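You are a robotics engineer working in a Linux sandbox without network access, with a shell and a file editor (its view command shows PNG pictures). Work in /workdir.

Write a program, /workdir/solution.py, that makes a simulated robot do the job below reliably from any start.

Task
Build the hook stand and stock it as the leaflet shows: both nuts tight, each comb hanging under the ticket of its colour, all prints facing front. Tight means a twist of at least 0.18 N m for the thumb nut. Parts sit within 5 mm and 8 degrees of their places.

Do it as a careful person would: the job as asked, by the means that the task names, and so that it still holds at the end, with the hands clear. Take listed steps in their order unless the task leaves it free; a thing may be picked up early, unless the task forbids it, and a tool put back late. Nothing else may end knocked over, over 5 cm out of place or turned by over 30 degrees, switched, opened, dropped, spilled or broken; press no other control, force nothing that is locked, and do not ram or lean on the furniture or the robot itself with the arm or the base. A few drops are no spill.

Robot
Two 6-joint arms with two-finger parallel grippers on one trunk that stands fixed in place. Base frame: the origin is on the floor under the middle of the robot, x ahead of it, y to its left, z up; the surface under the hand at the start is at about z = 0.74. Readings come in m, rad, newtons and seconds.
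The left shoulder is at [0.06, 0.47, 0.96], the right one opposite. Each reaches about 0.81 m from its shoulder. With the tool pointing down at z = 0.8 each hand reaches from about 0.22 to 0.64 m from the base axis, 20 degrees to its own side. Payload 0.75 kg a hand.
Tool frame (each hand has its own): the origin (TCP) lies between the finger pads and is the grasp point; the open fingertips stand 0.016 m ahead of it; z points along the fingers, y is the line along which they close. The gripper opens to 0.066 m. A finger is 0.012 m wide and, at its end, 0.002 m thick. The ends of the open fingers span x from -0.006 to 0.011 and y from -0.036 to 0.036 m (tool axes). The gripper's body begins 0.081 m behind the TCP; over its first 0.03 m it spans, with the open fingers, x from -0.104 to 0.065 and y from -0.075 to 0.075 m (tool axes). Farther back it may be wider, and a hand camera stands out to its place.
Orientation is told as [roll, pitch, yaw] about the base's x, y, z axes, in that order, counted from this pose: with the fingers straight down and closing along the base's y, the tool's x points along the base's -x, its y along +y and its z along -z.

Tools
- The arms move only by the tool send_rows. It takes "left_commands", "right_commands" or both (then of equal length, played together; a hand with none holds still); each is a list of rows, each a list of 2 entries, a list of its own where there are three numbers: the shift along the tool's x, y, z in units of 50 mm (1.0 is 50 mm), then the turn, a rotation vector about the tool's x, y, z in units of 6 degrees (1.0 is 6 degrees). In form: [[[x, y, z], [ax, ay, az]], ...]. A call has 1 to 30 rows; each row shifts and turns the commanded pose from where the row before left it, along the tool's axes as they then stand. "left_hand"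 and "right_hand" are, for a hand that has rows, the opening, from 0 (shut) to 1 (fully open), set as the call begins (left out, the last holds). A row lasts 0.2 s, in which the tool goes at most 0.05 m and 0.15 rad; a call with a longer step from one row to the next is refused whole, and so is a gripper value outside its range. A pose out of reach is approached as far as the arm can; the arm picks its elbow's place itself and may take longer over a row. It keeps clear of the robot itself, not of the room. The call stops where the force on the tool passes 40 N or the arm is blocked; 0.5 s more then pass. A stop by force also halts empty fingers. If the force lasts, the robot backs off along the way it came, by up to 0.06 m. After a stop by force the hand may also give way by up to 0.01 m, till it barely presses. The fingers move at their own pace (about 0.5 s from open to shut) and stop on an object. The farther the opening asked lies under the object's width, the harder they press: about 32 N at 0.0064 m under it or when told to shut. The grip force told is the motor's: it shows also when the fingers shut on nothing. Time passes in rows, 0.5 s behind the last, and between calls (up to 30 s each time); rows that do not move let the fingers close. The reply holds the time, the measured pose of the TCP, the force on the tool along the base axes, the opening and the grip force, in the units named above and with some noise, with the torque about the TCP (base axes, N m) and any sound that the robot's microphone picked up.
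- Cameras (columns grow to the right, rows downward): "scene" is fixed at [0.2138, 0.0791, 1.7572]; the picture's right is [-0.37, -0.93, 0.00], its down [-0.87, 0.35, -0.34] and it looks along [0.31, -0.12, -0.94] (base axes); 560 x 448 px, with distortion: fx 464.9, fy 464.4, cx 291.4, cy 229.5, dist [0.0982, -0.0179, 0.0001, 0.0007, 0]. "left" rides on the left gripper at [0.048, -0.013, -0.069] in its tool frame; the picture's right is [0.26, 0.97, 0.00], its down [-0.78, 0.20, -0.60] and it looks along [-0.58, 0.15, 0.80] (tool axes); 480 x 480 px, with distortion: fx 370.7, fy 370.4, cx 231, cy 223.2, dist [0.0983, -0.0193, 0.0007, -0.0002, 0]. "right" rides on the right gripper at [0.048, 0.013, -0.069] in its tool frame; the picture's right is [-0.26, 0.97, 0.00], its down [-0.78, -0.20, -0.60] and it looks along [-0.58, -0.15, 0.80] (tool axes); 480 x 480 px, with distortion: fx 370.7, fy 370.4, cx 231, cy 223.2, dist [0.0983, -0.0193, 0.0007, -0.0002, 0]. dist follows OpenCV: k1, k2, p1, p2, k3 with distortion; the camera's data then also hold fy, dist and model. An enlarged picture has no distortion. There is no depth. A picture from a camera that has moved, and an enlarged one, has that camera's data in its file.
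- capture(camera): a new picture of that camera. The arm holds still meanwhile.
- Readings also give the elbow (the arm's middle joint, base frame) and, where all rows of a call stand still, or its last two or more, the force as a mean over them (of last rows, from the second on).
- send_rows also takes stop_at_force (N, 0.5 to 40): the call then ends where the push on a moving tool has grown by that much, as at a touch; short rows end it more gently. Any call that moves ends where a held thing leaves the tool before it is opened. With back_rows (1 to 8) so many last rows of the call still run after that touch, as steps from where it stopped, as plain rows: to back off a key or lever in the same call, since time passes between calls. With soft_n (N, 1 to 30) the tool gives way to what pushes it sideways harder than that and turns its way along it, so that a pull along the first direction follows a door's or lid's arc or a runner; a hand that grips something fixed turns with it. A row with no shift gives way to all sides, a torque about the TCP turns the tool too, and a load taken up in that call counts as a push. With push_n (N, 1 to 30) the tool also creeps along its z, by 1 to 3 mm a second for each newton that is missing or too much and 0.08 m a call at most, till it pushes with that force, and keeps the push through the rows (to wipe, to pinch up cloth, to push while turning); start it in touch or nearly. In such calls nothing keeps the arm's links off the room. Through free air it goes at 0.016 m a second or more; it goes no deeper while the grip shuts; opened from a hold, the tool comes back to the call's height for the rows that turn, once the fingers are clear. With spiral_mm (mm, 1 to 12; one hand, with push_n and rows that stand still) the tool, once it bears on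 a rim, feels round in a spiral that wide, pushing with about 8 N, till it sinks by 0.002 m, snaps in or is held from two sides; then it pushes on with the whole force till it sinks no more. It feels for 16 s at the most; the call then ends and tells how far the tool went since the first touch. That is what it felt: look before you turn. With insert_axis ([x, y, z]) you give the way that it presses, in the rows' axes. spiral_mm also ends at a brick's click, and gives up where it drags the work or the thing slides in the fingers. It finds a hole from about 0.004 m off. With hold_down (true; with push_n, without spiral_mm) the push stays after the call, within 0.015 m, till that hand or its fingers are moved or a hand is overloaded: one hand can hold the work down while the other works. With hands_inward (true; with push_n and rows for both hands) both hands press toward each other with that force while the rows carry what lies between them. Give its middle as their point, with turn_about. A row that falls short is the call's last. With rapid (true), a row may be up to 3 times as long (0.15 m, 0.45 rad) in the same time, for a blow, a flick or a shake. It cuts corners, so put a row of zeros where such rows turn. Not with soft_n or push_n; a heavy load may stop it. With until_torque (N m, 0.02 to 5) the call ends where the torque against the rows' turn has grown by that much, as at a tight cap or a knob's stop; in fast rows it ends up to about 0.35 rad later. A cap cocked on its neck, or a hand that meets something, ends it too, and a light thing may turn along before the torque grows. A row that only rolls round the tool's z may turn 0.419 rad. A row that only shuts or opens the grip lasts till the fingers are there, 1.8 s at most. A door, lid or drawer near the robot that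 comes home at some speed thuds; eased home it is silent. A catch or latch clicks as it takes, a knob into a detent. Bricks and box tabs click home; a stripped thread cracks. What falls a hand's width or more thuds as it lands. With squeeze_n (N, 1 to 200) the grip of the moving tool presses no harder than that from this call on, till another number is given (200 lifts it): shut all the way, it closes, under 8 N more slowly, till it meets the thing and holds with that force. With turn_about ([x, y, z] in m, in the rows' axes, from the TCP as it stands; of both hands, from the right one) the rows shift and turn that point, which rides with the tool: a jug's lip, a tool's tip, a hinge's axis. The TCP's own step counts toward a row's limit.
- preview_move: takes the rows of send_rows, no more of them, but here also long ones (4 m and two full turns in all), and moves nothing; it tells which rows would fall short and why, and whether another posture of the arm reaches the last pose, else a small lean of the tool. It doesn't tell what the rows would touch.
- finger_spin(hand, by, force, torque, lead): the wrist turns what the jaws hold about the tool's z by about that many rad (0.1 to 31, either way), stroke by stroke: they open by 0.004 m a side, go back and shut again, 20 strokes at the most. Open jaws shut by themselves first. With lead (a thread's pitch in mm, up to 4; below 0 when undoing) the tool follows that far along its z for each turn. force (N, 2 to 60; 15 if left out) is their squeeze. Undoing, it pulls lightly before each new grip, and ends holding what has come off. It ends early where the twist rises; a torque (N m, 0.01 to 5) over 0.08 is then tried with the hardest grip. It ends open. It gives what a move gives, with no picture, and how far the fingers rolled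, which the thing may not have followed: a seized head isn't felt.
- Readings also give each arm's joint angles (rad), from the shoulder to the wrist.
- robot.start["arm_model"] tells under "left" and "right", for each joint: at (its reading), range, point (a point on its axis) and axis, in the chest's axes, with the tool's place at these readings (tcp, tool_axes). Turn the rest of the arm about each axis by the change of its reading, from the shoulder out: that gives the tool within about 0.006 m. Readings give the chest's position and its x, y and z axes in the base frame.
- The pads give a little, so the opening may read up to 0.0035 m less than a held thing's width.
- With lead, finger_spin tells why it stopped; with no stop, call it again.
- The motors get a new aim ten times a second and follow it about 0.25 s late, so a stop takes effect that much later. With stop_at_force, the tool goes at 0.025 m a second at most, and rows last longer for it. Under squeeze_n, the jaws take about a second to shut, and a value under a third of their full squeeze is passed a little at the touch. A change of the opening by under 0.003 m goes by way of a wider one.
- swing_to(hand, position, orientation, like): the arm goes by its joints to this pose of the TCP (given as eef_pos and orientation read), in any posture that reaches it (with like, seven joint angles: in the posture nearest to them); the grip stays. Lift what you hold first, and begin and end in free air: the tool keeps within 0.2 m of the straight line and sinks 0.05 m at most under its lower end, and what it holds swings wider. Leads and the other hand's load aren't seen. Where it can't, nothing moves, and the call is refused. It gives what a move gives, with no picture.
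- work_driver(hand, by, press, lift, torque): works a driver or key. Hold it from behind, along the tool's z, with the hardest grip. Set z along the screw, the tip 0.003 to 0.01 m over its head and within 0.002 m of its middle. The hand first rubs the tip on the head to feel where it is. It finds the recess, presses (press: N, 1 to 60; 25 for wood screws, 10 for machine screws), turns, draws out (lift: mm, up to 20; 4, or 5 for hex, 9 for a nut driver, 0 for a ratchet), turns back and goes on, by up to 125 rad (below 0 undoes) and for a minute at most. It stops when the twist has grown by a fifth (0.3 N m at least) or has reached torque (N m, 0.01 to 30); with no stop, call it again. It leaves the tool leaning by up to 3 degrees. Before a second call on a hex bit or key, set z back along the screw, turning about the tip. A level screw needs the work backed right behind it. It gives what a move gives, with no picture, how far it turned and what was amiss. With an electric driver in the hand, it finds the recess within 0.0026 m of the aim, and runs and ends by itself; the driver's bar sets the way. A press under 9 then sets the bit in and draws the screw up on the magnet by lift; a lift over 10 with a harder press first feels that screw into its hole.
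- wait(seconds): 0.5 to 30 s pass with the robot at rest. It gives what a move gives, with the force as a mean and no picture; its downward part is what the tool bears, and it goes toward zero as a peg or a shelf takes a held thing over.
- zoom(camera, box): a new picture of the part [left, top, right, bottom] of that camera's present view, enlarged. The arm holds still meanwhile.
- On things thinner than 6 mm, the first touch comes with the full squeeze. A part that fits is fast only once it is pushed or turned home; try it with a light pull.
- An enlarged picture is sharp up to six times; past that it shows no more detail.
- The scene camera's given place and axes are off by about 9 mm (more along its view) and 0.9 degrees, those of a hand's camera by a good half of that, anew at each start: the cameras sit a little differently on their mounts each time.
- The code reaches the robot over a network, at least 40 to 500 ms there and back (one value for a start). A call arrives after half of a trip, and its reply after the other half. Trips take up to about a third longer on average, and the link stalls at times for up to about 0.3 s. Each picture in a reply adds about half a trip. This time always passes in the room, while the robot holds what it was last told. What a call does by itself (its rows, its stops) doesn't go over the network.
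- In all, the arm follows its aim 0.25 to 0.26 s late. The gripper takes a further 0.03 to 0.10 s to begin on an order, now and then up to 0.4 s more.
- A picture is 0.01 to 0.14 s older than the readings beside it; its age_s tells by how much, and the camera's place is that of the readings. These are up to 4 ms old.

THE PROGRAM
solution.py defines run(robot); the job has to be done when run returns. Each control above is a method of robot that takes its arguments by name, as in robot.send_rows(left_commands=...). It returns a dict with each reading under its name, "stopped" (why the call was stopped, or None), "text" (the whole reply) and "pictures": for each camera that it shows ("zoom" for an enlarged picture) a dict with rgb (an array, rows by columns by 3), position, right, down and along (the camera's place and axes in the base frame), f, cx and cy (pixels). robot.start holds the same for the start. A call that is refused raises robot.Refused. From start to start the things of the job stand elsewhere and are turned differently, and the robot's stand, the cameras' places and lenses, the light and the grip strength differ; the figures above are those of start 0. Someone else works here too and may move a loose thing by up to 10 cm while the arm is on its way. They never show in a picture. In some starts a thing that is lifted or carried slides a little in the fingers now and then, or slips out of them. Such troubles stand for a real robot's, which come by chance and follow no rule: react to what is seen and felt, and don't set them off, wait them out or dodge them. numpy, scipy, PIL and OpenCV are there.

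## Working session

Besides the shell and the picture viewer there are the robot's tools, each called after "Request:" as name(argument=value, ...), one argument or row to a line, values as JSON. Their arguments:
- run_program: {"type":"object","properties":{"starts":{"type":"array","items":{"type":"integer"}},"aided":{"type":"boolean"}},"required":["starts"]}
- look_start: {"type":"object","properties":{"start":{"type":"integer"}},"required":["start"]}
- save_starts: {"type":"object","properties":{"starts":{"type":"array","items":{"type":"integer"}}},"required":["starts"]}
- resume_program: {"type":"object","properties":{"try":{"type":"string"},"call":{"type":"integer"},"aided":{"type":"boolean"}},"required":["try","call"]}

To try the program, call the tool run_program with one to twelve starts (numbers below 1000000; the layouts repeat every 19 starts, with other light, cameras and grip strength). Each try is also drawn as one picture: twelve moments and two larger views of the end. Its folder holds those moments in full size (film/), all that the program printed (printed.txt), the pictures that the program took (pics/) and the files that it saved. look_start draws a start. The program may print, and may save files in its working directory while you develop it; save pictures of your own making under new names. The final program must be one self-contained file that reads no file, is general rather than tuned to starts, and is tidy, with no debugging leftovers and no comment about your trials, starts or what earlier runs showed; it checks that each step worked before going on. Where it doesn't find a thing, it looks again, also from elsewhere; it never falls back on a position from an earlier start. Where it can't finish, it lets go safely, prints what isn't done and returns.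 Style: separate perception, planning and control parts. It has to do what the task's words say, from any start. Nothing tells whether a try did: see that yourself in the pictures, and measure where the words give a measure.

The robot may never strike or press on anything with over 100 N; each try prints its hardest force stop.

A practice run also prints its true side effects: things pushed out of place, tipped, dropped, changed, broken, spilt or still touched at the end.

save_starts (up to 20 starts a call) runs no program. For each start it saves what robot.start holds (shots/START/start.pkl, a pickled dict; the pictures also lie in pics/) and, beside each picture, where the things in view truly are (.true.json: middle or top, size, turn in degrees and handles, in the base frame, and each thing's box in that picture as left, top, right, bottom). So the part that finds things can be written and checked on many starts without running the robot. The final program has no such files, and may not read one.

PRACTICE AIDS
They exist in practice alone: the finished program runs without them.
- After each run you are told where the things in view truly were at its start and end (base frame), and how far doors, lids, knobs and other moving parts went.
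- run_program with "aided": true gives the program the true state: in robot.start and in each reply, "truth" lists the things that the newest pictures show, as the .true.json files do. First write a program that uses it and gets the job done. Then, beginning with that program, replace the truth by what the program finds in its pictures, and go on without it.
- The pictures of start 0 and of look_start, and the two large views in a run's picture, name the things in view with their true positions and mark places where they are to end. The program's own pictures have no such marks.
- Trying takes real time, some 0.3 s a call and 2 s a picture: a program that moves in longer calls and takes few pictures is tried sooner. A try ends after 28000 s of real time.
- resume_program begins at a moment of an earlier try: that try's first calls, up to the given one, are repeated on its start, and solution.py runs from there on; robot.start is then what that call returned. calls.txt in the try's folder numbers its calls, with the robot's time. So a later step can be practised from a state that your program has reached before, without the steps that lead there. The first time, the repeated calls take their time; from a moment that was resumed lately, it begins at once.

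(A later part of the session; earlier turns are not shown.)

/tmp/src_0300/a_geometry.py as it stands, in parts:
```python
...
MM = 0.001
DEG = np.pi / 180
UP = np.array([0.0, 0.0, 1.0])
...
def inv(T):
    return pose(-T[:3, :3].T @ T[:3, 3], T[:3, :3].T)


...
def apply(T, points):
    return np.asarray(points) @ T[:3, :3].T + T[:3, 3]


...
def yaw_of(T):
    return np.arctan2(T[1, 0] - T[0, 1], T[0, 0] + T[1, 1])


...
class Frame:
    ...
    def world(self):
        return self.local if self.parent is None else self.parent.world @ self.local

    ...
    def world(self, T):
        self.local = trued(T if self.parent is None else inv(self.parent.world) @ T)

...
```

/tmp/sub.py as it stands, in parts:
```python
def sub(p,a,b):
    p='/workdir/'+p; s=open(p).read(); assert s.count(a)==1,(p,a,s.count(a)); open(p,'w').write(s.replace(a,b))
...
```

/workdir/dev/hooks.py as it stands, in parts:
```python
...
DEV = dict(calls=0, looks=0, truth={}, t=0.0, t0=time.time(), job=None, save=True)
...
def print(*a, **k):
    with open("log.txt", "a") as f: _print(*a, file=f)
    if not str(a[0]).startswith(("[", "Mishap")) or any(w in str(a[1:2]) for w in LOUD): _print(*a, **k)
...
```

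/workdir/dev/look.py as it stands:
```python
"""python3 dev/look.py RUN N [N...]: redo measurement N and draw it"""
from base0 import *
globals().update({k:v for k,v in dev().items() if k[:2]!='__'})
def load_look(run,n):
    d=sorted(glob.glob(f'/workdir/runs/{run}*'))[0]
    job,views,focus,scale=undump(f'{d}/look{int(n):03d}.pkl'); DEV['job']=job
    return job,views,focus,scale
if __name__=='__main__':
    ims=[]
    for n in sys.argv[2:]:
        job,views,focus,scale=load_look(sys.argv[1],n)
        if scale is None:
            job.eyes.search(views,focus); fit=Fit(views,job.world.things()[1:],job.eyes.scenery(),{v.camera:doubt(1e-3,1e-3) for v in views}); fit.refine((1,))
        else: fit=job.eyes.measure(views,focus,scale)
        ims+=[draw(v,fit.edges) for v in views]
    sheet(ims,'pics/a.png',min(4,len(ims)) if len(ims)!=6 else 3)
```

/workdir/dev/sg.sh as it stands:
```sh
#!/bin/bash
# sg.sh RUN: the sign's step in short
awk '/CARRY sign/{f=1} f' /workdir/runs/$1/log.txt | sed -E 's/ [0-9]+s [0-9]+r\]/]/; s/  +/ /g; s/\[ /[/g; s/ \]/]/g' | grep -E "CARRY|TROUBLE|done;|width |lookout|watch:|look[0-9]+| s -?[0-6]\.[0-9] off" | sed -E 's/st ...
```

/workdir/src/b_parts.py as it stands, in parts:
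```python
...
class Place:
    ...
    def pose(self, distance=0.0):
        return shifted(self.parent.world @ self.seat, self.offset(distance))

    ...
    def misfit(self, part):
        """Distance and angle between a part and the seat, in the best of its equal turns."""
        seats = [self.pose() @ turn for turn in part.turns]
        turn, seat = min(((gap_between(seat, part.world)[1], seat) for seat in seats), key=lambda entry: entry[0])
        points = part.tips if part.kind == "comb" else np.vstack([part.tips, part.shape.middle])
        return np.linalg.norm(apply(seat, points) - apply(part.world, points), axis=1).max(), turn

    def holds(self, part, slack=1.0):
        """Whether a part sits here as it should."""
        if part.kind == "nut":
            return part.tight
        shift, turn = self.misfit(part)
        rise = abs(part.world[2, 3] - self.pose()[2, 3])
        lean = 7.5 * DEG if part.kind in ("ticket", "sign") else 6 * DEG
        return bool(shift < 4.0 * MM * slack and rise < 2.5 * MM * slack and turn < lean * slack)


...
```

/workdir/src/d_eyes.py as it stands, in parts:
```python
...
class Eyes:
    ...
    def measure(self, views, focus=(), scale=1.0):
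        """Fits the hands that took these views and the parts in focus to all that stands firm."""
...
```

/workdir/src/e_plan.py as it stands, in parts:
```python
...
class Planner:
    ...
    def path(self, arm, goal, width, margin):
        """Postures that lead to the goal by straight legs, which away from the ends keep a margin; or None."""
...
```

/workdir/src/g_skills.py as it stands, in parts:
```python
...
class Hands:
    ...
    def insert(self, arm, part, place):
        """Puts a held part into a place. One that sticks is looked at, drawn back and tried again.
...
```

```bash
cd /workdir; cat > /tmp/s1.py <<'E'
import sys; sys.path.insert(0,'/workdir/dev')
from look import *
for n in (46,47,48,56,57,58,62,71,72,73):
    job,views,focus,scale=load_look('050_start201',n); DEV['save']=False
    part=focus[0]
    fit=job.eyes.measure(views,focus,scale)
    pl=part.place
    L=inv(pl.pose())@part.world
    sh,tu=pl.misfit(part)
    print(n,len(views),'pos',np.round(L[:3,3]/MM,1),'up',np.round(np.degrees(np.arcsin(L[:3,2][:2])),1),'yaw',round(yaw_of(L)/DEG,1),'shift %.1f turn %.1f'%(sh/MM,tu/DEG),pl.holds(part), 'sup %.2f'%fit.seen[part])
E
python3 /tmp/s1.py 2>&1 | grep -v '^\[' | tail -20; for s in 202 203 208; do echo == $s; dev/sg.sh 050_start$s | cut -c1-170 | grep -v look | tail -22; done
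```

```text
46 5 pos [-1.8  0.6  0. ] up [8.5 0.1] yaw 0.0 shift 2.0 turn 8.5 False sup 0.92
47 5 pos [-3.4  0.8 -0. ] up [11.1  0.1] yaw 0.1 shift 3.5 turn 11.1 False sup 0.92
48 5 pos [-4.2  0.9  0. ] up [12.4  0.1] yaw 0.0 shift 4.3 turn 12.4 False sup 0.91
56 5 pos [-1.6 -0.1 -0. ] up [7.9 0.1] yaw 0.0 shift 1.6 turn 7.9 False sup 0.94
57 5 pos [-2.6 -0.   0. ] up [9.7 0. ] yaw -0.0 shift 2.7 turn 9.7 False sup 0.93
58 5 pos [-3.1 -0.1  0. ] up [10.4  0. ] yaw -0.0 shift 3.1 turn 10.4 False sup 0.93
62 4 pos [ 0.5 -0.5  0. ] up [-2.3 -0.2] yaw 0.3 shift 1.0 turn 2.3 True sup 0.89
71 5 pos [-2.   0.3  0. ] up [7.8 0.1] yaw 0.0 shift 2.1 turn 7.8 False sup 0.91
72 5 pos [-3.3  0.5  0. ] up [10.9  0.1] yaw 0.0 shift 3.4 turn 10.9 False sup 0.92
73 5 pos [-4.1  0.5  0. ] up [12.2  0.1] yaw 0.0 shift 4.2 turn 12.2 False sup 0.91
== 202
[245] CARRY sign left z [-0. -0. -10.] [2.9 -0. -9.6] xz -0.0 strain 0.00 0.00
[256] width 0.0 -> 2.7 force 25.9
[270] watch: s 36.5 off [-2.4 3.2 -0.1 -2.9 3.3 -2.9] turn 1.5 spread [1.2 1.6 2. 1.2 1.2 0.7]
[279] watch: s 10.5 off [1.2 -2.4 -0. -0. -2.4 0.2] turn 0.8 spread [1.3 2.2 2.4 1.4 1.9 0.9]
[281] Fz 3.6 s 6.3 off [-1.2 1.1 0.1 -0.7 1.1 -0.2]
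[287] Fz 4.5 s 4.5 off [-0.7 2.2 0.4 0.3 2.2 -0.2]
[288] Fz 4.9 s 2.8 off [0.3 2. 0.3 0.6 2. -0.1]
[289] Fz 7.7 s 1.0 off [0.3 1.7 0.4 0.6 1.7 -0.2]
[290] Fz 10.3 s 0.5 off [0.4 1.6 0.4 0.9 1.6 -0.3]
[295] watch: s -1.5 off [1.3 2.1 -0.4 0.7 2.1 0.3] turn 1.5 spread [1.8 2. 4.6 1.9 3.4 1.]
[296] width 22.0 -> 21.8 force 0.0
[301] width 22.0 -> 21.8 force 0.1
[306] done; misfit [7.3 21.2] True
== 203
[227] CARRY sign left z [-0. -0. -10.] [2.9 0.1 -9.6] xz -0.0 strain 0.00 0.00
[238] width 0.0 -> 2.5 force 31.7
[249] watch: s 34.3 off [-0.8 0.7 -0. -1.3 0.7 -1.1] turn 1.3 spread [2.4 5.9 3.3 1.3 1.5 1.]
[258] watch: s 9.3 off [0.5 -0.6 0.5 1.3 -0.6 -0.3] turn 0.6 spread [3.5 7.3 4.5 1.4 1.9 1.2]
[260] Fz 6.6 s 5.3 off [0.2 0.1 0. -0.3 0.1 -0.]
[261] Fz 7.8 s 4.8 off [0.4 -0.4 -0. -0.4 -0.4 0.1]
[262] Fz 6.8 s 2.0 off [1.5 -2.3 -0.6 1.3 -2.3 0.6]
[263] Fz 6.6 s 1.8 off [1.5 -2.3 -0.6 1.3 -2.3 0.5]
[264] Fz 6.4 s 0.3 off [1.6 -2.1 -0.6 1.7 -2.1 0.6]
[265] Fz 5.3 s -0.7 off [1.8 -1.9 -0.5 1.7 -1.9 0.5]
[266] Fz 7.1 s -0.7 off [1.7 -1.8 -0.6 1.8 -1.8 0.4]
[271] watch: s -1.0 off [2. -2.4 -1. 1.3 -2.4 0.9] turn 1.0 spread [4.2 9.9 6.2 3. 4.1 2.2]
[272] width 22.0 -> 21.7 force 0.1
[277] width 22.0 -> 21.7 force 0.0
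[282] done; misfit [7.3 21.2] True
== 208
[270] watch: s 17.8 off [-0.1 -2.8 -0.1 -1.8 -2.8 -0.8] turn 1.0 spread [1. 3.2 1.9 1.3 1.4 0.9]
[277] watch: s 7.8 off [1.6 0.8 0.1 1.1 0.8 -0.] turn 0.3 spread [1. 3.2 1.8 1.3 1.4 0.9]
[293] Fz 4. s 5.5 off [-0.7 0.9 -0.1 -1.2 0.9 0.3]
[294] Fz 5.8 s 5.5 off [-0.3 0.8 -0.3 -0.4 0.8 0.3]
[295] Fz 9.8 s 4.3 off [0.6 1.3 -0.2 0.9 1.3 0.4]
[296] Fz 8.3 s 4.0 off [0.8 1.4 -0.5 1.3 1.4 0.3]
[297] Fz 10.9 s 2.5 off [1.2 1.8 -0.2 1.7 1.8 0.2]
[298] Fz 16.2 s 2.3 off [1.6 1.8 -0.2 2.5 1.8 0.2]
[299] Fz 16.6 s 2.0 off [1.7 1.6 -0.4 2.6 1.6 0.3]
[304] watch: s 2.5 off [1.5 -0.9 -3.2 1.5 -0.7 3.1] turn 3.0 spread [1.1 3.2 2.4 1.7 1.6 0.9]
[305] Fz 1.9 s 5.5 off [1.3 1.2 0.1 1.1 1.2 -0.2]
[312] watch: s 15.8 off [-1.5 -1.5 -2.9 -4.1 -1.4 -0.3] turn 2.0 spread [0.9 2.4 1.6 1.1 1.2 0.4]
[318] watch: s 7.8 off [1.5 -0.6 0.9 -0.1 -0.6 -0.8] turn 1.1 spread [0.9 2.5 2.2 1.2 1.3 0.5]
[321] Fz 1.5 s 6.0 off [0.6 2. -0.1 1. 2. 0.2]
[329] Fz 4.3 s 4.0 off [0.3 4.2 0.2 0.8 4.1 -0.3]
[330] Fz 7.1 s 2.8 off [-0. 3.9 0.5 0.5 3.9 -0.3]
[331] Fz 9.3 s 2.3 off [0.6 4.1 0.4 0.8 4.1 -0.3]
[332] Fz 12.2 s 2.0 off [0.4 3.9 0.2 1. 3.9 -0.3]
[337] watch: s -0.7 off [1.1 -0.7 -3.9 0.1 -0.5 3.6] turn 3.6 spread [1.5 3.6 5.1 2.7 1.8 0.7]
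[338] width 22.0 -> 22.0 force 0.1
[343] width 22.0 -> 22.0 force 0.0
[347] done; misfit [6.9 24.2] True
```

```bash
cd /workdir; rm -f pics/a.png; python3 dev/look.py 050_start201 46 >/dev/null 2>&1; ls -la pics/a.png
```

```text
-rw-r--r-- 1 agent agent 1219629 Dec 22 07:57 pics/a.png
```

View /workdir/pics/a.png

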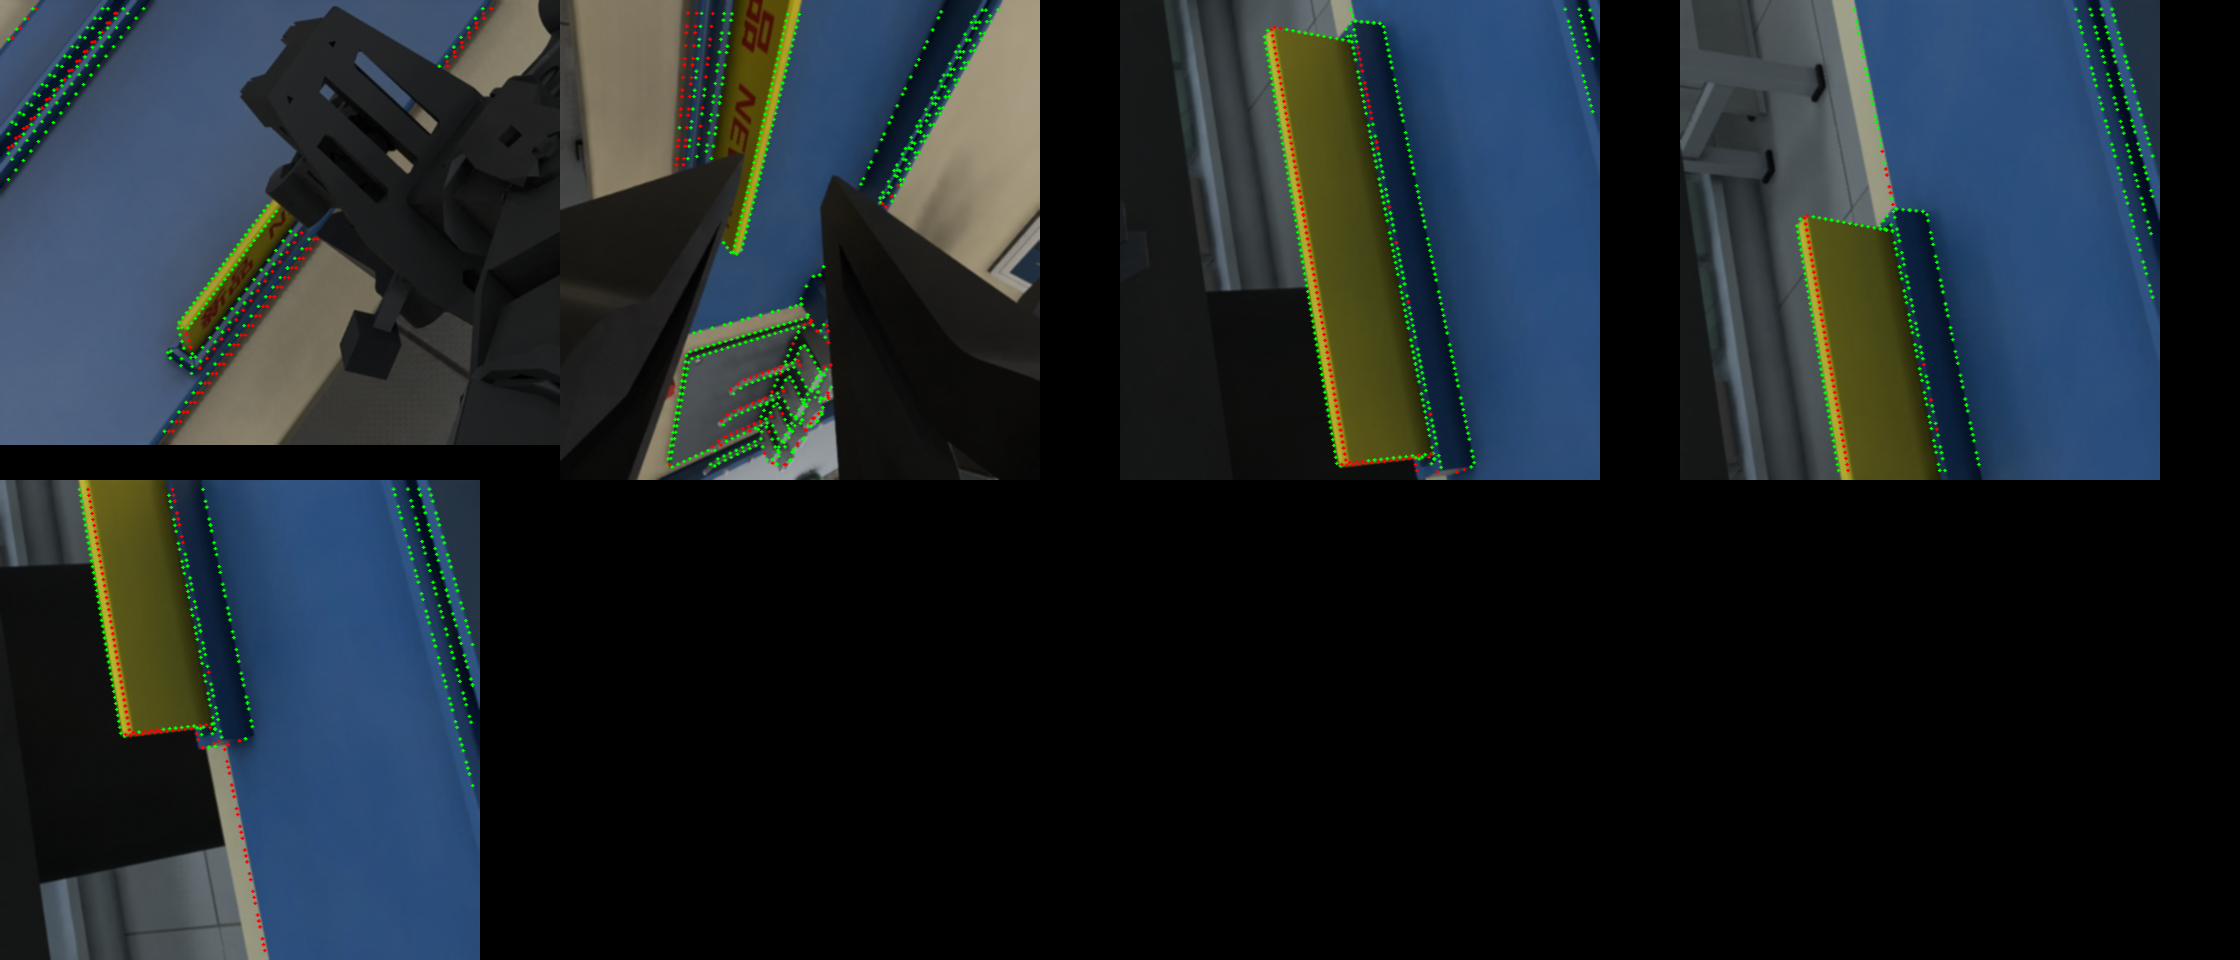

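```bash
cd /workdir; python3 - <<'E'
import sys; sys.path.insert(0,'dev')
from sub import *
sub('src/b_parts.py','''        """Whether a part sits here as it should."""
        if part.kind == "nut":
            return part.tight
        shift, turn = self.misfit(part)
        rise = abs(part.world[2, 3] - self.pose()[2, 3])
        lean = 7.5 * DEG if part.kind in ("ticket", "sign") else 6 * DEG
        return bool(shift < 4.0 * MM * slack and rise < 2.5 * MM * slack and turn < lean * slack)
''','''        """Whether a part sits here as it should. A ticket or sign leans on a hidden foot, so its top is enough."""
        if part.kind == "nut":
            return part.tight
        shift, turn = self.misfit(part)
        rise = abs(part.world[2, 3] - self.pose()[2, 3])
        fits = shift < 4 * MM * slack and turn < 6 * DEG * slack
        if part.kind in ("ticket", "sign"):
            height = part.shape.high[2]
            tops = part.tips + UP * height
            sway = np.linalg.norm(apply(part.world, tops) - apply(self.pose(), tops), axis=1).max()
            fits = shift < 4 * MM * slack and min(turn, sway / height) < 7.5 * DEG * slack
        return bool(fits and rise < 2.5 * MM * slack)
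''')
E
./batch.sh 58 - none 12 30 2>&1 | tail -3; python3 /tmp/s1.py 2>&1 | grep -v '^\[' | tail -20; cat batch.sh; cat src/e_plan.py | head -330
```

```text
46 5 pos [-1.8  0.6  0. ] up [8.5 0.1] yaw 0.0 shift 2.0 turn 8.5 True sup 0.92
47 5 pos [-3.4  0.8 -0. ] up [11.1  0.1] yaw 0.1 shift 3.5 turn 11.1 True sup 0.92
48 5 pos [-4.2  0.9  0. ] up [12.4  0.1] yaw 0.0 shift 4.3 turn 12.4 False sup 0.91
56 5 pos [-1.6 -0.1 -0. ] up [7.9 0.1] yaw 0.0 shift 1.6 turn 7.9 True sup 0.94
57 5 pos [-2.6 -0.   0. ] up [9.7 0. ] yaw -0.0 shift 2.7 turn 9.7 True sup 0.93
58 5 pos [-3.1 -0.1  0. ] up [10.4  0. ] yaw -0.0 shift 3.1 turn 10.4 True sup 0.93
62 4 pos [ 0.5 -0.5  0. ] up [-2.3 -0.2] yaw 0.3 shift 1.0 turn 2.3 True sup 0.89
71 5 pos [-2.   0.3  0. ] up [7.8 0.1] yaw 0.0 shift 2.1 turn 7.8 True sup 0.91
72 5 pos [-3.3  0.5  0. ] up [10.9  0.1] yaw 0.0 shift 3.4 turn 10.9 True sup 0.92
73 5 pos [-4.1  0.5  0. ] up [12.2  0.1] yaw 0.0 shift 4.2 turn 12.2 False sup 0.91
#!/bin/bash
# batch.sh MINUTES [STATE] [UNTIL] [ROW] [MOST]
cd /workdir
echo "def patch(job): DEV.update(most=${5:-6}, row=${4:-3}, stop=$(( $(date +%s) + $1 * 60 )))" > /tmp/p1.py
./mk.sh ${2:--} ${3:-none} /tmp/p1.py


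# ======================================================================================
# Planning: grasps, routes for the parts, paths for the arms, places to watch from
# ======================================================================================

STANDOFF, LOOK_WIDTH = 45 * MM, 56 * MM

Grasps = namedtuple("Grasps", "poses widths costs")
# A part goes from a source to a place: the hand's pose on the part, and how wide the jaws open at either end.
Move = namedtuple("Move", "cost part arm grasp width place openings source", defaults=[None])


def back(distance):
    return pose((0, 0, -distance))


class Blocks:
    """Shapes at their places as six-sided blocks, each with the room that it wants round it."""

    def __init__(self, items):
        self.corners = np.concatenate([apply(T, shape.hulls) for shape, T, _ in items])
        self.normals = np.concatenate([shape.hull_normals @ T[:3, :3].T for shape, T, _ in items])
        self.room = np.concatenate([np.full(len(shape.hulls), room * MM) for shape, _, room in items])
        self.low, self.high = self.corners.min(1), self.corners.max(1)

    @classmethod
    def of(cls, frames):
        return cls([(frame.shape, frame.world, 0) for frame in frames])

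    def clearance(self, other, far=12 * MM):
        """The least gap to other blocks beyond the room wanted, or far if it is more than that."""
        room = self.room[:, None] + other.room
        rough = np.maximum(self.low[:, None] - other.high, other.low - self.high[:, None]).max(2)
        i, j = np.nonzero(rough - room < far)
        if not len(i):
            return far
        own, their = self.normals[i], other.normals[j]
        skew = unit(cross(own[:, :3, None], their[:, None, :3]).reshape(-1, 9, 3) + 1e-9)
        axes = np.concatenate([own, their, skew], 1).transpose(0, 2, 1)
        own, their = self.corners[i] @ axes, other.corners[j] @ axes
        gaps = np.maximum(own.min(1) - their.max(1), their.min(1) - own.max(1)).max(1)
        return min(far, (np.maximum(gaps, rough[i, j]) - room[i, j]).min())


def cheapest_way(picking, placing, tolls, ends, waits):
    """The cost and the legs (picks, place, hold) of the cheapest way from the first place to an end.

    The costs of picking and placing are given for each place and hold. With waits, the first move leads to no end.
    """
    left = np.where(ends, 0, np.inf)
    for _ in range(2 - waits):
        left = np.where(ends, 0, tolls + (picking + (placing + left[:, None]).min(0)).min(1))
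    onward, stop, legs = placing + left[:, None], 0, []
    ahead = np.where((ends & waits)[:, None], np.inf, onward)
    cost = (picking[0] + ahead.min(0)).min()
    while cost < np.inf and not ends[stop]:
        hold = (picking[stop] + ahead.min(0)).argmin()
        legs.append((1, stop, hold))
        stop, ahead = ahead[:, hold].argmin(), onward
        legs.append((0, stop, hold))
    return cost, legs


class Planner:
    """Chooses how things are to be done; it moves nothing."""
    RELAY_COST, CONTENT, MOST_CHECKS = 2.5, 4.5, 1200

    def __init__(self, world, arms, eyes):
        self.world, self.arms, self.eyes = world, arms, eyes
        self.grasp_sets, self.reserved, self.failed = {}, [], []

    def other(self, arm):
        return self.arms[1 - self.arms.index(arm)]

    def obstacles(self, *without, also=()):
        world = self.world
        things = [thing for thing in world.things() if set(without).isdisjoint(thing.chain())]
        held = [arm.held for arm in self.arms if arm.hand not in also]
        return Blocks.of([thing for thing in things if thing not in held] + world.bounds + list(also))

    @staticmethod
    def gripper(arm, T, width, room=(6.0, 1.5)):
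        fingers = [(finger.shape, T @ pose((0, sign * width / 2, 0)), room[1])
                   for finger, sign in zip(arm.fingers, (1, -1))]
        return [(arm.hand.shape, T, room[0])] + fingers

    def body(self, arm, T, width, room=(6.0, 1.5)):
        limbs = arm.links.chain(arm.calibration.true_joints(T))
        root = arm.calibration.mounts()[0]
        return self.gripper(arm, T, width, room) + [(limb.shape, root @ P, 15) for limb, P in zip(arm.limbs, limbs)]

    def grasps(self, part):
        """All poses of a hand on a part in which it touches the part with the fingertips alone."""
        if part.kind not in self.grasp_sets:
            found, blocks = [], Blocks([(part.shape, np.eye(4), 0)])
            pinch = PINCH * (UP if part.kind == "nut" else 1)
            for site, flip, angle in itertools.product(KINDS[part.kind].sites, (1, -1), range(0, 360, 10)):
                across, along = site.axis * flip, rot(site.axis * angle * DEG) @ unit(site.axis * site.axis[2] - UP)
                rotation = np.column_stack([np.cross(across, along), across, along])
                T, width = pose(np.multiply(site.point, MM) - rotation @ pinch, rotation), site.width * MM
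                trials = [(0, width + 2 * MM)] + [(d * MM, width + 10 * MM) for d in (0, 15, 30)]
                if all(Blocks(self.gripper(self.arms[0], T @ back(d), w, (5.0, 0.3))).clearance(blocks, MM) > 0
                       for d, w in trials):
                    found.append((T, width, site.cost))
            self.grasp_sets[part.kind] = Grasps(*map(np.array, zip(*found)))
        return self.grasp_sets[part.kind]

    def misgivings(self, arm, part):
        """For each grasp, its own cost and what the failures of grasps like it add."""
        grasps = self.grasps(part)
        costs = grasps.costs.copy()
        for move in self.failed:
            if move.part is part and move.arm is arm:
                costs += 1.2 * (np.abs(grasps.poses - move.grasp).max((1, 2)) < 0.2)
        return costs

    def efforts(self, arm, part, place, grasps=None):
        """For each grasp, how awkward it is to hold the part at a place; infinite where the arm cannot."""
        grasps, seat = self.grasps(part).poses if grasps is None else grasps, place.pose()
        hands = seat @ grasps
        strain = arm.strain(np.stack([hands, hands @ back(STANDOFF), place.pose(place.length) @ grasps])).max(0)
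        tilt = np.arccos(np.clip(-hands[:, 2, 2], -1, 1))
        lever = apply(seat, part.shape.balance) - hands[:, :3, 3] - hands[:, :3, :3] @ PINCH
        torque = np.abs((cross(lever, UP) * hands[:, :3, 1]).sum(1)) * KINDS[part.kind].weight / (30 * MM)
        lowest = (hands[:, 2, :3] @ arm.hand.shape.hulls.reshape(-1, 3).T).min(1) + hands[:, 2, 3]
        allowed = (strain < 1) & (tilt < 1.6) & (lowest > TABLE_HEIGHT + 6 * MM)
        if part.kind == "nut" and place.depth:
            allowed &= (grasps[:, 2, 2] < -0.99) & (arm.calibration.true_joints(hands)[:, 5] < 0)
        return np.where(allowed, 2.5 * strain ** 2 + 0.4 * tilt ** 2 + torque, np.inf)

    def room(self, arm, part, place, grasp, width, obstacles, picking):
        """What the nearness of other things costs at one end of a move, and the best opening there."""
        hand = place.pose() @ grasp
        marks = np.union1d(place.marks[1:], [place.length / 2])
        least = min(Blocks(self.body(arm, place.pose(s) @ grasp, width)).clearance(obstacles) for s in marks)
        if picking:
            looking = Blocks(self.body(arm, hand @ back(STANDOFF), max(LOOK_WIDTH, width + 10 * MM), (10.0, 5.0)))
            least = min(least, looking.clearance(obstacles))
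        options = [(np.inf, 0.0)]
        for extra, cost in ((18 * MM, 0.0), (10 * MM, 0.25)) if least > 0 else ():
            opening = min(width + extra, arm.FULL_WIDTH)
            gap = min(least, *(Blocks(self.body(arm, hand @ back(d * MM), opening)).clearance(obstacles)
                               for d in (0, 12, 28, 45)))
            if gap > 0:
                options.append((cost + 1.5 * (1 - gap / (12 * MM)) ** 2, opening))
        return min(options)

    def toll(self, part, relay, *surroundings):
        """What it costs to let a part wait in a place; a loose spot costs more, above all a cramped one."""
        if relay.depth:
            return self.RELAY_COST
        above = Blocks([(SHAPES["head room"], pose(relay.pose()[:3, 3]), 0)])
        return self.RELAY_COST + KINDS[part.kind].weight + 0.9 * any(above.clearance(near, MM) < 0 for near in surroundings)

    def journey(self, part, source, relays, goals, obstacles, later=None):
        """The first move on a part's easiest way to a goal, by up to two relays; or None.

        With later obstacles, the part is to wait at its first relay and to go on among those.
        The room for the hand is guessed at first, and is worked out only along the way that seems best.
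        """
        grasps, waits, later = self.grasps(part), later is not None, later or obstacles
        places = [source] + [place.turned(place.seat @ turn) for place in relays + goals for turn in part.turns]
        ends = np.arange(len(places)) > len(relays) * len(part.turns)
        tolls = np.repeat([self.toll(part, relay, obstacles, later) for relay in relays], len(part.turns))
        tolls = np.concatenate([[np.inf], tolls, np.zeros(ends.sum())])
        holds = list(itertools.product(self.arms, range(len(grasps.poses))))
        own = np.concatenate([self.misgivings(arm, part) for arm in self.arms])
        efforts = np.array([np.concatenate([self.efforts(arm, part, place) for arm in self.arms]) for place in places])
        rooms, openings = np.full((2, *efforts.shape), np.nan), {}
        for check in range(self.MOST_CHECKS):
            placing, picking = efforts + np.where(np.isnan(rooms), 0.15 + 0.002 * check, rooms)
            cost, legs = cheapest_way(picking + own, placing, tolls, ends, waits)
            if cost == np.inf:
                return None
            leg = next((leg for leg in [legs[0], legs[-1], *legs] if leg not in openings), None)
            if leg is None:
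                arm, k = holds[legs[0][2]]
                return Move(cost, part, arm, grasps.poses[k], grasps.widths[k], places[legs[1][1]],
                            (openings[legs[0]], openings[legs[1]]), source)
            picks, stop, (arm, k) = *leg[:2], holds[leg[2]]
            near = later if stop and (picks or ends[stop]) else obstacles
            rooms[leg], openings[leg] = self.room(arm, part, places[stop], grasps.poses[k], grasps.widths[k], near, picks)
            tolls[stop] += 0.05 * (rooms[leg] == np.inf and not ends[stop])
        return None

    def source(self, part, obstacles):
        """The place that a part must be taken from, or None if it carries something or cannot be got free.

        A loose part that lies under something is drawn out sideways first; one that is jammed is not forced.
        """
        def gaps(place):
            return np.array([Blocks([(part.shape, place.pose(s), 0)]).clearance(obstacles, MM)
                             for s in np.arange(place.length, place.depth + 5 * MM, -6 * MM)])

        source = part.place.turned(part.local)
        if self.world.load(part):
            return None
        if gaps(source).min() > -MM:
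            return source
        if not source.depth and Blocks.of([part]).clearance(obstacles, MM) < -3 * MM:
            return None
        for length in (25, 45, 70, 95) * (not source.depth):
            shifts = [about_z(bearing * DEG) @ [length, 0, 2] for bearing in range(0, 360, 30)]
            ways = [Place(source.parent, source.seat, 0, [shift, shift + 20 * UP]) for shift in shifts]
            best = max(ways, key=lambda way: gaps(way).sum())
            if gaps(best)[:5].min() > 0 and np.all(np.diff(np.minimum(gaps(best), 0)) < MM):
                return best
        return None

    def route(self, part, targets):
        """The first move on the best way of a part to one of these places, by way of others if need be; or None."""
        obstacles = self.obstacles(part)
        source = self.source(part, obstacles)
        move = source and self.journey(part, source, [], targets, obstacles)
        if source and not (move and move.cost < self.CONTENT):
            move = self.journey(part, source, self.relays(part, targets, obstacles), targets, obstacles) or move
        return move

    def relays(self, part, targets, obstacles):
        """The places, other than these targets, in which a part can wait."""
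        places = [place for place in self.world.vacancies(part.kind) if part.kind != "nut"
                  and all(gap_between(place.pose(), target.pose())[0] > 0.01 for target in targets)
                  and (place.parent is not self.world.table or part.kind == "hook")]
        return places + (self.spots(part, obstacles) if part.kind not in FLAT else [])

    def tidying(self):
        """The next move that takes a hook that lies about back to its rail, if there is one."""
        rail = [place for place in self.world.vacancies("hook") if place.parent is self.world.table]
        moves = (self.route(hook, rail) for hook in self.world.of_kind("hook") if hook.parent and not hook.place.depth)
        return next(filter(None, moves), None)

    def unloading(self, move, again):
        """Where a part that is still held after a mishap goes: to its place again, to wait, or just down."""
        part, arm = move.part, move.arm
        obstacles, grasp = self.obstacles(part), inv(part.local)
        holders = [place for place in self.world.vacancies(part.kind) if place.parent is self.world.table]
        for places in ([move.place] * again, self.relays(part, [move.place], obstacles), holders, self.spots(part, obstacles)):
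            places = [place.turned(place.seat @ turn) for place in places for turn in part.turns]
            efforts = np.array([self.efforts(arm, part, place, grasp[None])[0] for place in places])
            for k in np.argsort(efforts)[:min(30, np.isfinite(efforts).sum())]:
                cost, opening = self.room(arm, part, places[k], grasp, move.width, obstacles, False)
                if cost < np.inf:
                    return move._replace(grasp=grasp, place=places[k], openings=(opening, opening))
        raise Trouble(f"there is no place to put the {part.name} down")

    def spots(self, part, obstacles):
        """Free places on the table and the mats where a part can be set down."""
        world, found = self.world, []
        lies = [T for T in part.lies if tilt_of(T) < (0.01 if part.kind != "hook" else 1.6)]
        lies = lies if part.kind not in FLAT else [np.eye(4)]
        yaws, step = {"bar": ((0, 90), 35), "hook": (range(0, 360, 45), 60)}.get(part.kind, ((0,), 45))
        across = [*range(-5, 470, step), *range(-5 - step, -440, -step), -458, 470]
        along = [*range(-136, 130, step), *(-125, -114) * (part.kind == "nut")]
        for x, y, yaw, lie in itertools.product(along, across, yaws, lies):
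            T = world.table.world @ at(x, y, 0, yaw) @ lie
            corners = apply(T, part.shape.bounds)
            middle = corners.mean(0)
            corners += unit(corners - middle) * 10 * MM
            grounds = [world.ground(corner) for corner in corners]
            kit = apply(inv(world.table.world), corners) / MM
            if np.ptp(grounds) < MM and kit[:, 0].min() > TABLE_FRONT and kit[:, 1].min() > TABLE_END:
                T = shifted(T, UP * (grounds[0] - TABLE_HEIGHT))
                blocks = Blocks([(part.shape, shifted(T, UP * 21 * MM), 14)])
                if all(blocks.clearance(others, MM) > 0 for others in [obstacles, *self.reserved]):
                    found.append(world.spot(T))
        return found

    def stow(self, part, stand, onward, gone=()):
        """The move to a spot that is not reserved, or None. When its turn comes, the part can be taken up there;
        with onward, it can go straight to its place on this stand."""
        world, obstacles = self.world, self.obstacles(part, *gone)
        built = [done for done in stand.parts if world.STEPS.index(done.kind) < world.STEPS.index(part.kind)]
        source, later = self.source(part, obstacles), self.obstacles(part, world.base, *gone, also=built)
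        spots = self.spots(part, obstacles) if source else []
        further_left = sum(other.world[1, 3] > part.world[1, 3] for other in world.of_kind(part.kind))
        goals = [stand.targets(part.kind)[further_left]] if onward else spots
        return self.journey(part, source, spots, goals, obstacles, later) if spots else None

    def clearing(self, way):
        """The next move that puts a loose part out of the base's way, if any; the long bar has first choice of a spot."""
        world = self.world
        swept, stand = Blocks([(world.base.shape, T, 10) for T in way]), world.finished(way[-1])
        loose = [part for part in world.known() if part is not world.base and not part.place.depth]
        bars, small = ([part for part in loose if (part.kind == "bar") == long] for long in (True, False))

        def in_the_way(part):
            return any(Blocks.of([part]).clearance(zone, MM) <= 0 for zone in self.reserved)

        self.reserved = [swept]
        foreseen = [self.stow(bar, stand, True, small) or self.stow(bar, stand, False, small)
                    for bar in filter(in_the_way, bars)]
        kept, stuck = [Blocks([(move.part.shape, move.place.pose(), 20)]) for move in foreseen if move], []
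        for onward, part in itertools.product((True, False), small + bars):
            self.reserved = [swept] + kept * (part in small)
            if in_the_way(part):
                if move := self.stow(part, stand, onward):
                    return move
                stuck.append(part)
        self.reserved = [swept]
        for part in filter(in_the_way, stuck):
            raise Trouble(f"the {part.name} cannot be put out of the base's way")
        self.reserved = []
        return None

    def base_goal(self):
        """Where the stand faces the robot with all its places in reach of the hands."""
        x, y, _ = apply(inv(self.world.table.world), [0.38, 0.0, TABLE_HEIGHT]) / MM
        return self.world.table.world @ at(max(x, TABLE_FRONT + 80), np.clip(y, MATS_Y[1][1] + 186, MATS_Y[0][0] - 186))

    def base_way(self):
        """Poses that lead the base to its goal. A wide turn is made midway between the mats.

        Half a turn goes the way round in which the arm that has farther to reach ends up with the nearer end.
        """
        start, goal = self.world.base.world, self.base_goal()
        yaw, turn = yaw_of(start), wrap(yaw_of(goal) - yaw_of(start))
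        stops = [(*start[:2, 3], yaw), (*goal[:2, 3], yaw + turn)]
        if abs(turn) > 25 * DEG:
            x, y, _ = apply(self.world.table.world, np.array([8, (MATS_Y[0][0] + MATS_Y[1][1]) / 2, 0]) * MM)
            if abs(turn) > 160 * DEG and turn * y < 0:
                turn -= np.sign(turn) * 2 * np.pi
            stops[1:] = [(x, y, yaw), (x, y, yaw + turn), (*goal[:2, 3], yaw + turn)]
        way = stops[:1]
        for first, last in zip(stops, stops[1:]):
            change = np.subtract(last, first)
            count = round((np.linalg.norm(change[:2]) + 0.17 * abs(change[2])) / 0.015)
            way += [first + change * (k + 1) / count for k in range(count)]
        return np.array([pose((x, y, TABLE_HEIGHT), about_z(yaw)) for x, y, yaw in way])
```

Request:
run_program(
  starts=[213,220,218,228],
  aided=true,
)

```text
start 213: the program ran to its end; ended at 2579 s after 1240 calls; force stops 0; side effects: none; picture: runs/051_start213/film.png
truly, at the start (base frame, m): hook stand base middle [0.534, 0.041, 0.762], turned -87.0 degrees; upright middle [0.555, 0.295, 0.829], turned -90.0 degrees; upright middle [0.555, 0.355, 0.829], turned -90.0 degrees; dotted back panel middle [0.42, 0.43, 0.812], turned 0.0 degrees; hook bar middle [0.39, 0.047, 0.751], turned 89.0 degrees; display hook middle [0.334, -0.183, 0.779], turned -90.0 degrees; green comb middle [0.547, -0.285, 0.801], turned -90.0 degrees; green ticket middle [0.365, 0.29, 0.766], turned -90.0 degrees; display hook middle [0.334, -0.235, 0.779], turned -90.0 degrees; pink comb middle [0.467, -0.205, 0.801], turned -90.0 degrees; pink ticket middle [0.445, 0.29, 0.766], turned -90.0 degrees; display hook middle [0.334, -0.287, 0.779], turned -90.0 degrees; orange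 comb middle [0.547, -0.205, 0.801], turned -90.0 degrees; orange ticket middle [0.365, 0.36, 0.766], turned -90.0 degrees; display hook middle [0.334, -0.339, 0.779], turned -90.0 degrees; purple comb middle [0.467, -0.285, 0.801], turned -90.0 degrees
truly, at the end (base frame, m): hook stand base middle [0.374, 0.026, 0.762], turned -90.0 degrees; upright middle [0.418, 0.176, 0.837], turned -91.0 degrees; upright middle [0.416, -0.124, 0.837], turned -92.0 degrees; dotted back panel middle [0.42, 0.025, 0.82], turned -90.0 degrees; hook bar middle [0.417, 0.026, 0.9], turned 90.0 degrees; display hook middle [0.38, -0.076, 0.902], turned -90.0 degrees; green comb middle [0.365, 0.128, 0.854], turned -90.0 degrees; green ticket middle [0.414, 0.127, 0.933], turned -90.0 degrees; display hook middle [0.38, -0.008, 0.902], turned -90.0 degrees; pink comb middle [0.366, 0.06, 0.854], turned -89.0 degrees; pink ticket middle [0.414, 0.06, 0.933], turned -90.0 degrees; display hook middle [0.381, 0.128, 0.902], turned -90.0 degrees; orange comb middle [0.367, -0.008, 0.854], turned -90.0 degrees; orange ticket middle [0.414, -0.008, 0.933], turned -90.0 degrees; display hook middle [0.38, 0.06, 0.902], turned -90.0 degrees; purple comb middle [0.365, -0.076, 0.854], turned -91.0 degrees
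[117 238s 251r] TROUBLE Moved('the base lies otherwise than thought') ['move_base:2876', 'slide:2408', 'grip:2395', 'approach:2384']
[252 469s 457r] TROUBLE Moved('the panel lies otherwise than thought') ['carry:2721', 'pick:2440', 'grip:2395', 'approach:2384']
[1100 2292s 2300r] TROUBLE Missing('the sign is not where it should be') ['deliver:2706', 'insert:2572', 'line_up:2512', 'watch:2483']
[1118 2328s 2346r] TROUBLE Missing('the sign is not where it should be') ['deliver:2706', 'insert:2572', 'line_up:2512', 'watch:2483']
The stand is built and stocked.
TRUE base [0.374, 0.026, 0.762] -90.0 upright: 44,150,97 y-1 t0; 42,-150,97 y-2 t0 | panel: 46,-1,80 y0 t3 | bar: 43,0,160 y180 t0 | hook: 7,102,162 y0 t2; 6,34,162 y0 t2; 6,-34,162 y0 t2; 6,-102,162 y0 t2 | comb: g-9,102,114 y0 t2; p-8,34,114 y1 t2; o-7,-34,114 y0 t3; p-9,-102,114 y-1 t2 | ticket: g40,101,193 y0 t6; p40,34,193 y0 t7; o40,-34,193 y0 t7
real 2565 cpu 723

start 220: the program ran to its end; ended at 1900 s after 1158 calls; force stops 0; side effects: none; picture: runs/051_start220/film.png
truly, at the start (base frame, m): hook stand base middle [0.561, 0.001, 0.762], turned -76.0 degrees; upright middle [0.605, 0.245, 0.829], turned -90.0 degrees; upright middle [0.605, 0.305, 0.829], turned -90.0 degrees; dotted back panel middle [0.47, 0.38, 0.812], turned 0.0 degrees; hook bar middle [0.402, -0.006, 0.751], turned -94.0 degrees; display hook middle [0.384, -0.233, 0.779], turned -90.0 degrees; green comb middle [0.597, -0.335, 0.801], turned -90.0 degrees; green ticket middle [0.415, 0.24, 0.766], turned -90.0 degrees; display hook middle [0.384, -0.285, 0.779], turned -90.0 degrees; pink comb middle [0.517, -0.255, 0.801], turned -90.0 degrees; pink ticket middle [0.495, 0.24, 0.766], turned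 -90.0 degrees; display hook middle [0.384, -0.337, 0.779], turned -90.0 degrees; orange comb middle [0.597, -0.255, 0.801], turned -90.0 degrees; orange ticket middle [0.415, 0.31, 0.766], turned -90.0 degrees; display hook middle [0.384, -0.389, 0.779], turned -90.0 degrees; purple comb middle [0.517, -0.335, 0.801], turned -90.0 degrees
truly, at the end (base frame, m): hook stand base middle [0.388, 0.0, 0.762], turned -90.0 degrees; upright middle [0.431, 0.15, 0.837], turned 178.0 degrees; upright middle [0.43, -0.15, 0.837], turned -92.0 degrees; dotted back panel middle [0.433, 0.001, 0.82], turned -90.0 degrees; hook bar middle [0.431, 0.001, 0.9], turned -90.0 degrees; display hook middle [0.394, -0.032, 0.902], turned -90.0 degrees; green comb middle [0.38, 0.103, 0.854], turned -90.0 degrees; green ticket middle [0.428, 0.103, 0.933], turned -90.0 degrees; display hook middle [0.394, -0.101, 0.902], turned -90.0 degrees; pink comb middle [0.379, 0.034, 0.854], turned -90.0 degrees; pink ticket middle [0.428, 0.034, 0.933], turned -90.0 degrees; display hook middle [0.394, 0.034, 0.902], turned -90.0 degrees; orange comb middle [0.38, -0.032, 0.854], turned -90.0 degrees; orange ticket middle [0.428, -0.033, 0.933], turned -90.0 degrees; display hook middle [0.394, 0.104, 0.902], turned -90.0 degrees; purple comb middle [0.379, -0.101, 0.854], turned -90.0 degrees
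[74 142s 163r] TROUBLE Missing('the nut is not where it should be') ['carry:2721', 'pick:2440', 'grip:2395', 'approach:2381']
The stand is built and stocked.
TRUE base [0.388, 0.0, 0.762] -90.0 upright: 43,150,97 y268 t0; 42,-150,97 y-2 t0 | panel: 45,1,80 y0 t3 | bar: 43,1,160 y0 t0 | hook: 6,104,162 y0 t2; 6,34,162 y0 t2; 6,-32,162 y0 t2; 6,-101,162 y0 t2 | comb: g-8,103,114 y0 t2; p-9,34,114 y0 t3; o-8,-32,114 y0 t3; p-9,-101,114 y0 t3 | ticket: g40,103,193 y0 t3; p40,34,193 y0 t7; o40,-33,193 y0 t5
real 1991 cpu 538

start 218: the program ran to its end; ended at 2047 s after 1175 calls; force stops 0; side effects: none; picture: runs/051_start218/film.png
truly, at the start (base frame, m): hook stand base middle [0.474, 0.057, 0.762], turned -87.0 degrees; upright middle [0.555, 0.295, 0.829], turned -90.0 degrees; upright middle [0.555, 0.355, 0.829], turned -90.0 degrees; dotted back panel middle [0.42, 0.43, 0.812], turned 0.0 degrees; hook bar middle [0.338, 0.027, 0.751], turned -92.0 degrees; display hook middle [0.334, -0.183, 0.779], turned -90.0 degrees; green comb middle [0.547, -0.285, 0.801], turned -90.0 degrees; green ticket middle [0.365, 0.29, 0.766], turned -90.0 degrees; display hook middle [0.334, -0.235, 0.779], turned -90.0 degrees; pink comb middle [0.467, -0.205, 0.801], turned -90.0 degrees; pink ticket middle [0.445, 0.29, 0.766], turned -90.0 degrees; display hook middle [0.334, -0.287, 0.779], turned -90.0 degrees; orange comb middle [0.547, -0.205, 0.801], turned -90.0 degrees; orange ticket middle [0.365, 0.36, 0.766], turned -90.0 degrees; display hook middle [0.334, -0.339, 0.779], turned -90.0 degrees; purple comb middle [0.467, -0.285, 0.801], turned -90.0 degrees
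truly, at the end (base frame, m): hook stand base middle [0.385, 0.028, 0.762], turned -90.0 degrees; upright middle [0.428, 0.177, 0.837], turned 179.0 degrees; upright middle [0.427, -0.122, 0.837], turned -91.0 degrees; dotted back panel middle [0.425, 0.027, 0.82], turned -90.0 degrees; hook bar middle [0.429, 0.026, 0.9], turned 90.0 degrees; display hook middle [0.392, -0.076, 0.902], turned -90.0 degrees; green comb middle [0.376, 0.129, 0.854], turned -89.0 degrees; green ticket middle [0.427, 0.129, 0.933], turned -90.0 degrees; display hook middle [0.393, 0.129, 0.902], turned -90.0 degrees; pink comb middle [0.378, 0.062, 0.854], turned -91.0 degrees; pink ticket middle [0.427, 0.061, 0.933], turned -90.0 degrees; display hook middle [0.393, 0.061, 0.902], turned -90.0 degrees; orange comb middle [0.378, -0.007, 0.854], turned -90.0 degrees; orange ticket middle [0.426, -0.008, 0.933], turned -90.0 degrees; display hook middle [0.392, -0.007, 0.902], turned -90.0 degrees; purple comb middle [0.379, -0.076, 0.854], turned -90.0 degrees
[128 218s 247r] TROUBLE Trouble('the left arm was stopped: stopped in row 2 (left hand): the held thing left the tool; the commanded pose is now the measured one') ['travel:2360', 'go:2357', 'follow:2275', 'send:2226']
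The stand is built and stocked.
TRUE base [0.385, 0.028, 0.762] -90.0 upright: 43,149,97 y269 t0; 42,-150,97 y-1 t0 | panel: 40,-1,80 y0 t3 | bar: 44,-2,160 y180 t0 | hook: 8,101,162 y0 t2; 8,33,162 y0 t2; 7,-35,162 y0 t2; 7,-104,162 y0 t2 | comb: g-9,101,114 y1 t2; p-7,34,114 y-1 t3; o-7,-35,114 y0 t2; p-6,-104,114 y0 t2 | ticket: g42,101,193 y0 t3; p42,33,193 y0 t4; o41,-36,193 y0 t7
real 2240 cpu 695

start 228: the program ran to its end; ended at 2679 s after 1287 calls; force stops 0; side effects: none; picture: runs/051_start228/film.png
truly, at the start (base frame, m): hook stand base middle [0.577, -0.004, 0.762], turned -97.0 degrees; upright middle [0.655, 0.245, 0.829], turned -90.0 degrees; upright middle [0.655, 0.305, 0.829], turned -90.0 degrees; dotted back panel middle [0.52, 0.38, 0.812], turned 0.0 degrees; hook bar middle [0.438, -0.027, 0.751], turned -88.0 degrees; display hook middle [0.434, -0.233, 0.779], turned -90.0 degrees; green comb middle [0.647, -0.335, 0.801], turned -90.0 degrees; green ticket middle [0.465, 0.24, 0.766], turned -90.0 degrees; display hook middle [0.434, -0.285, 0.779], turned -90.0 degrees; pink comb middle [0.567, -0.255, 0.801], turned -90.0 degrees; pink ticket middle [0.545, 0.24, 0.766], turned -90.0 degrees; display hook middle [0.434, -0.337, 0.779], turned -90.0 degrees; orange comb middle [0.647, -0.255, 0.801], turned -90.0 degrees; orange ticket middle [0.465, 0.31, 0.766], turned -90.0 degrees; display hook middle [0.434, -0.389, 0.779], turned -90.0 degrees; purple comb middle [0.567, -0.335, 0.801], turned -90.0 degrees
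truly, at the end (base frame, m): hook stand base middle [0.385, 0.004, 0.762], turned -90.0 degrees; upright middle [0.427, -0.146, 0.837], turned 179.0 degrees; upright middle [0.428, 0.154, 0.837], turned 179.0 degrees; dotted back panel middle [0.425, 0.003, 0.82], turned -90.0 degrees; hook bar middle [0.428, 0.005, 0.9], turned -90.0 degrees; display hook middle [0.392, -0.029, 0.902], turned -90.0 degrees; green comb middle [0.378, 0.106, 0.854], turned -93.0 degrees; green ticket middle [0.427, 0.105, 0.933], turned -90.0 degrees; display hook middle [0.392, -0.098, 0.902], turned -90.0 degrees; pink comb middle [0.378, 0.038, 0.854], turned -91.0 degrees; pink ticket middle [0.426, 0.037, 0.933], turned -90.0 degrees; display hook middle [0.392, 0.038, 0.902], turned -90.0 degrees; orange comb middle [0.38, -0.029, 0.854], turned -90.0 degrees; orange ticket middle [0.426, -0.03, 0.933], turned -90.0 degrees; display hook middle [0.393, 0.106, 0.902], turned -90.0 degrees; purple comb middle [0.378, -0.098, 0.854], turned -90.0 degrees
[815 1637s 1527r] TROUBLE Trouble('something is in the way of the right hand') ['pick:2440', 'grip:2395', 'approach:2388', 'creep:2308']
[1245 2561s 2470r] TROUBLE Trouble('the left arm cannot go straight there') ['right:2655', 'creep:2304', 'step_to:2296', 'line:2288']
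The stand is built and stocked.
TRUE base [0.385, 0.004, 0.762] -90.0 upright: 43,150,97 y269 t0; 42,-150,97 y269 t0 | panel: 40,-1,80 y0 t3 | bar: 43,1,160 y0 t0 | hook: 8,102,162 y0 t2; 7,34,162 y0 t2; 7,-33,162 y0 t2; 7,-102,162 y0 t2 | comb: g-7,102,114 y-3 t2; p-7,34,114 y-1 t2; o-5,-33,114 y0 t3; p-7,-102,114 y0 t3 | ticket: g42,101,193 y0 t5; p41,33,193 y0 t7; o41,-34,193 y0 t7
real 2571 cpu 670
```

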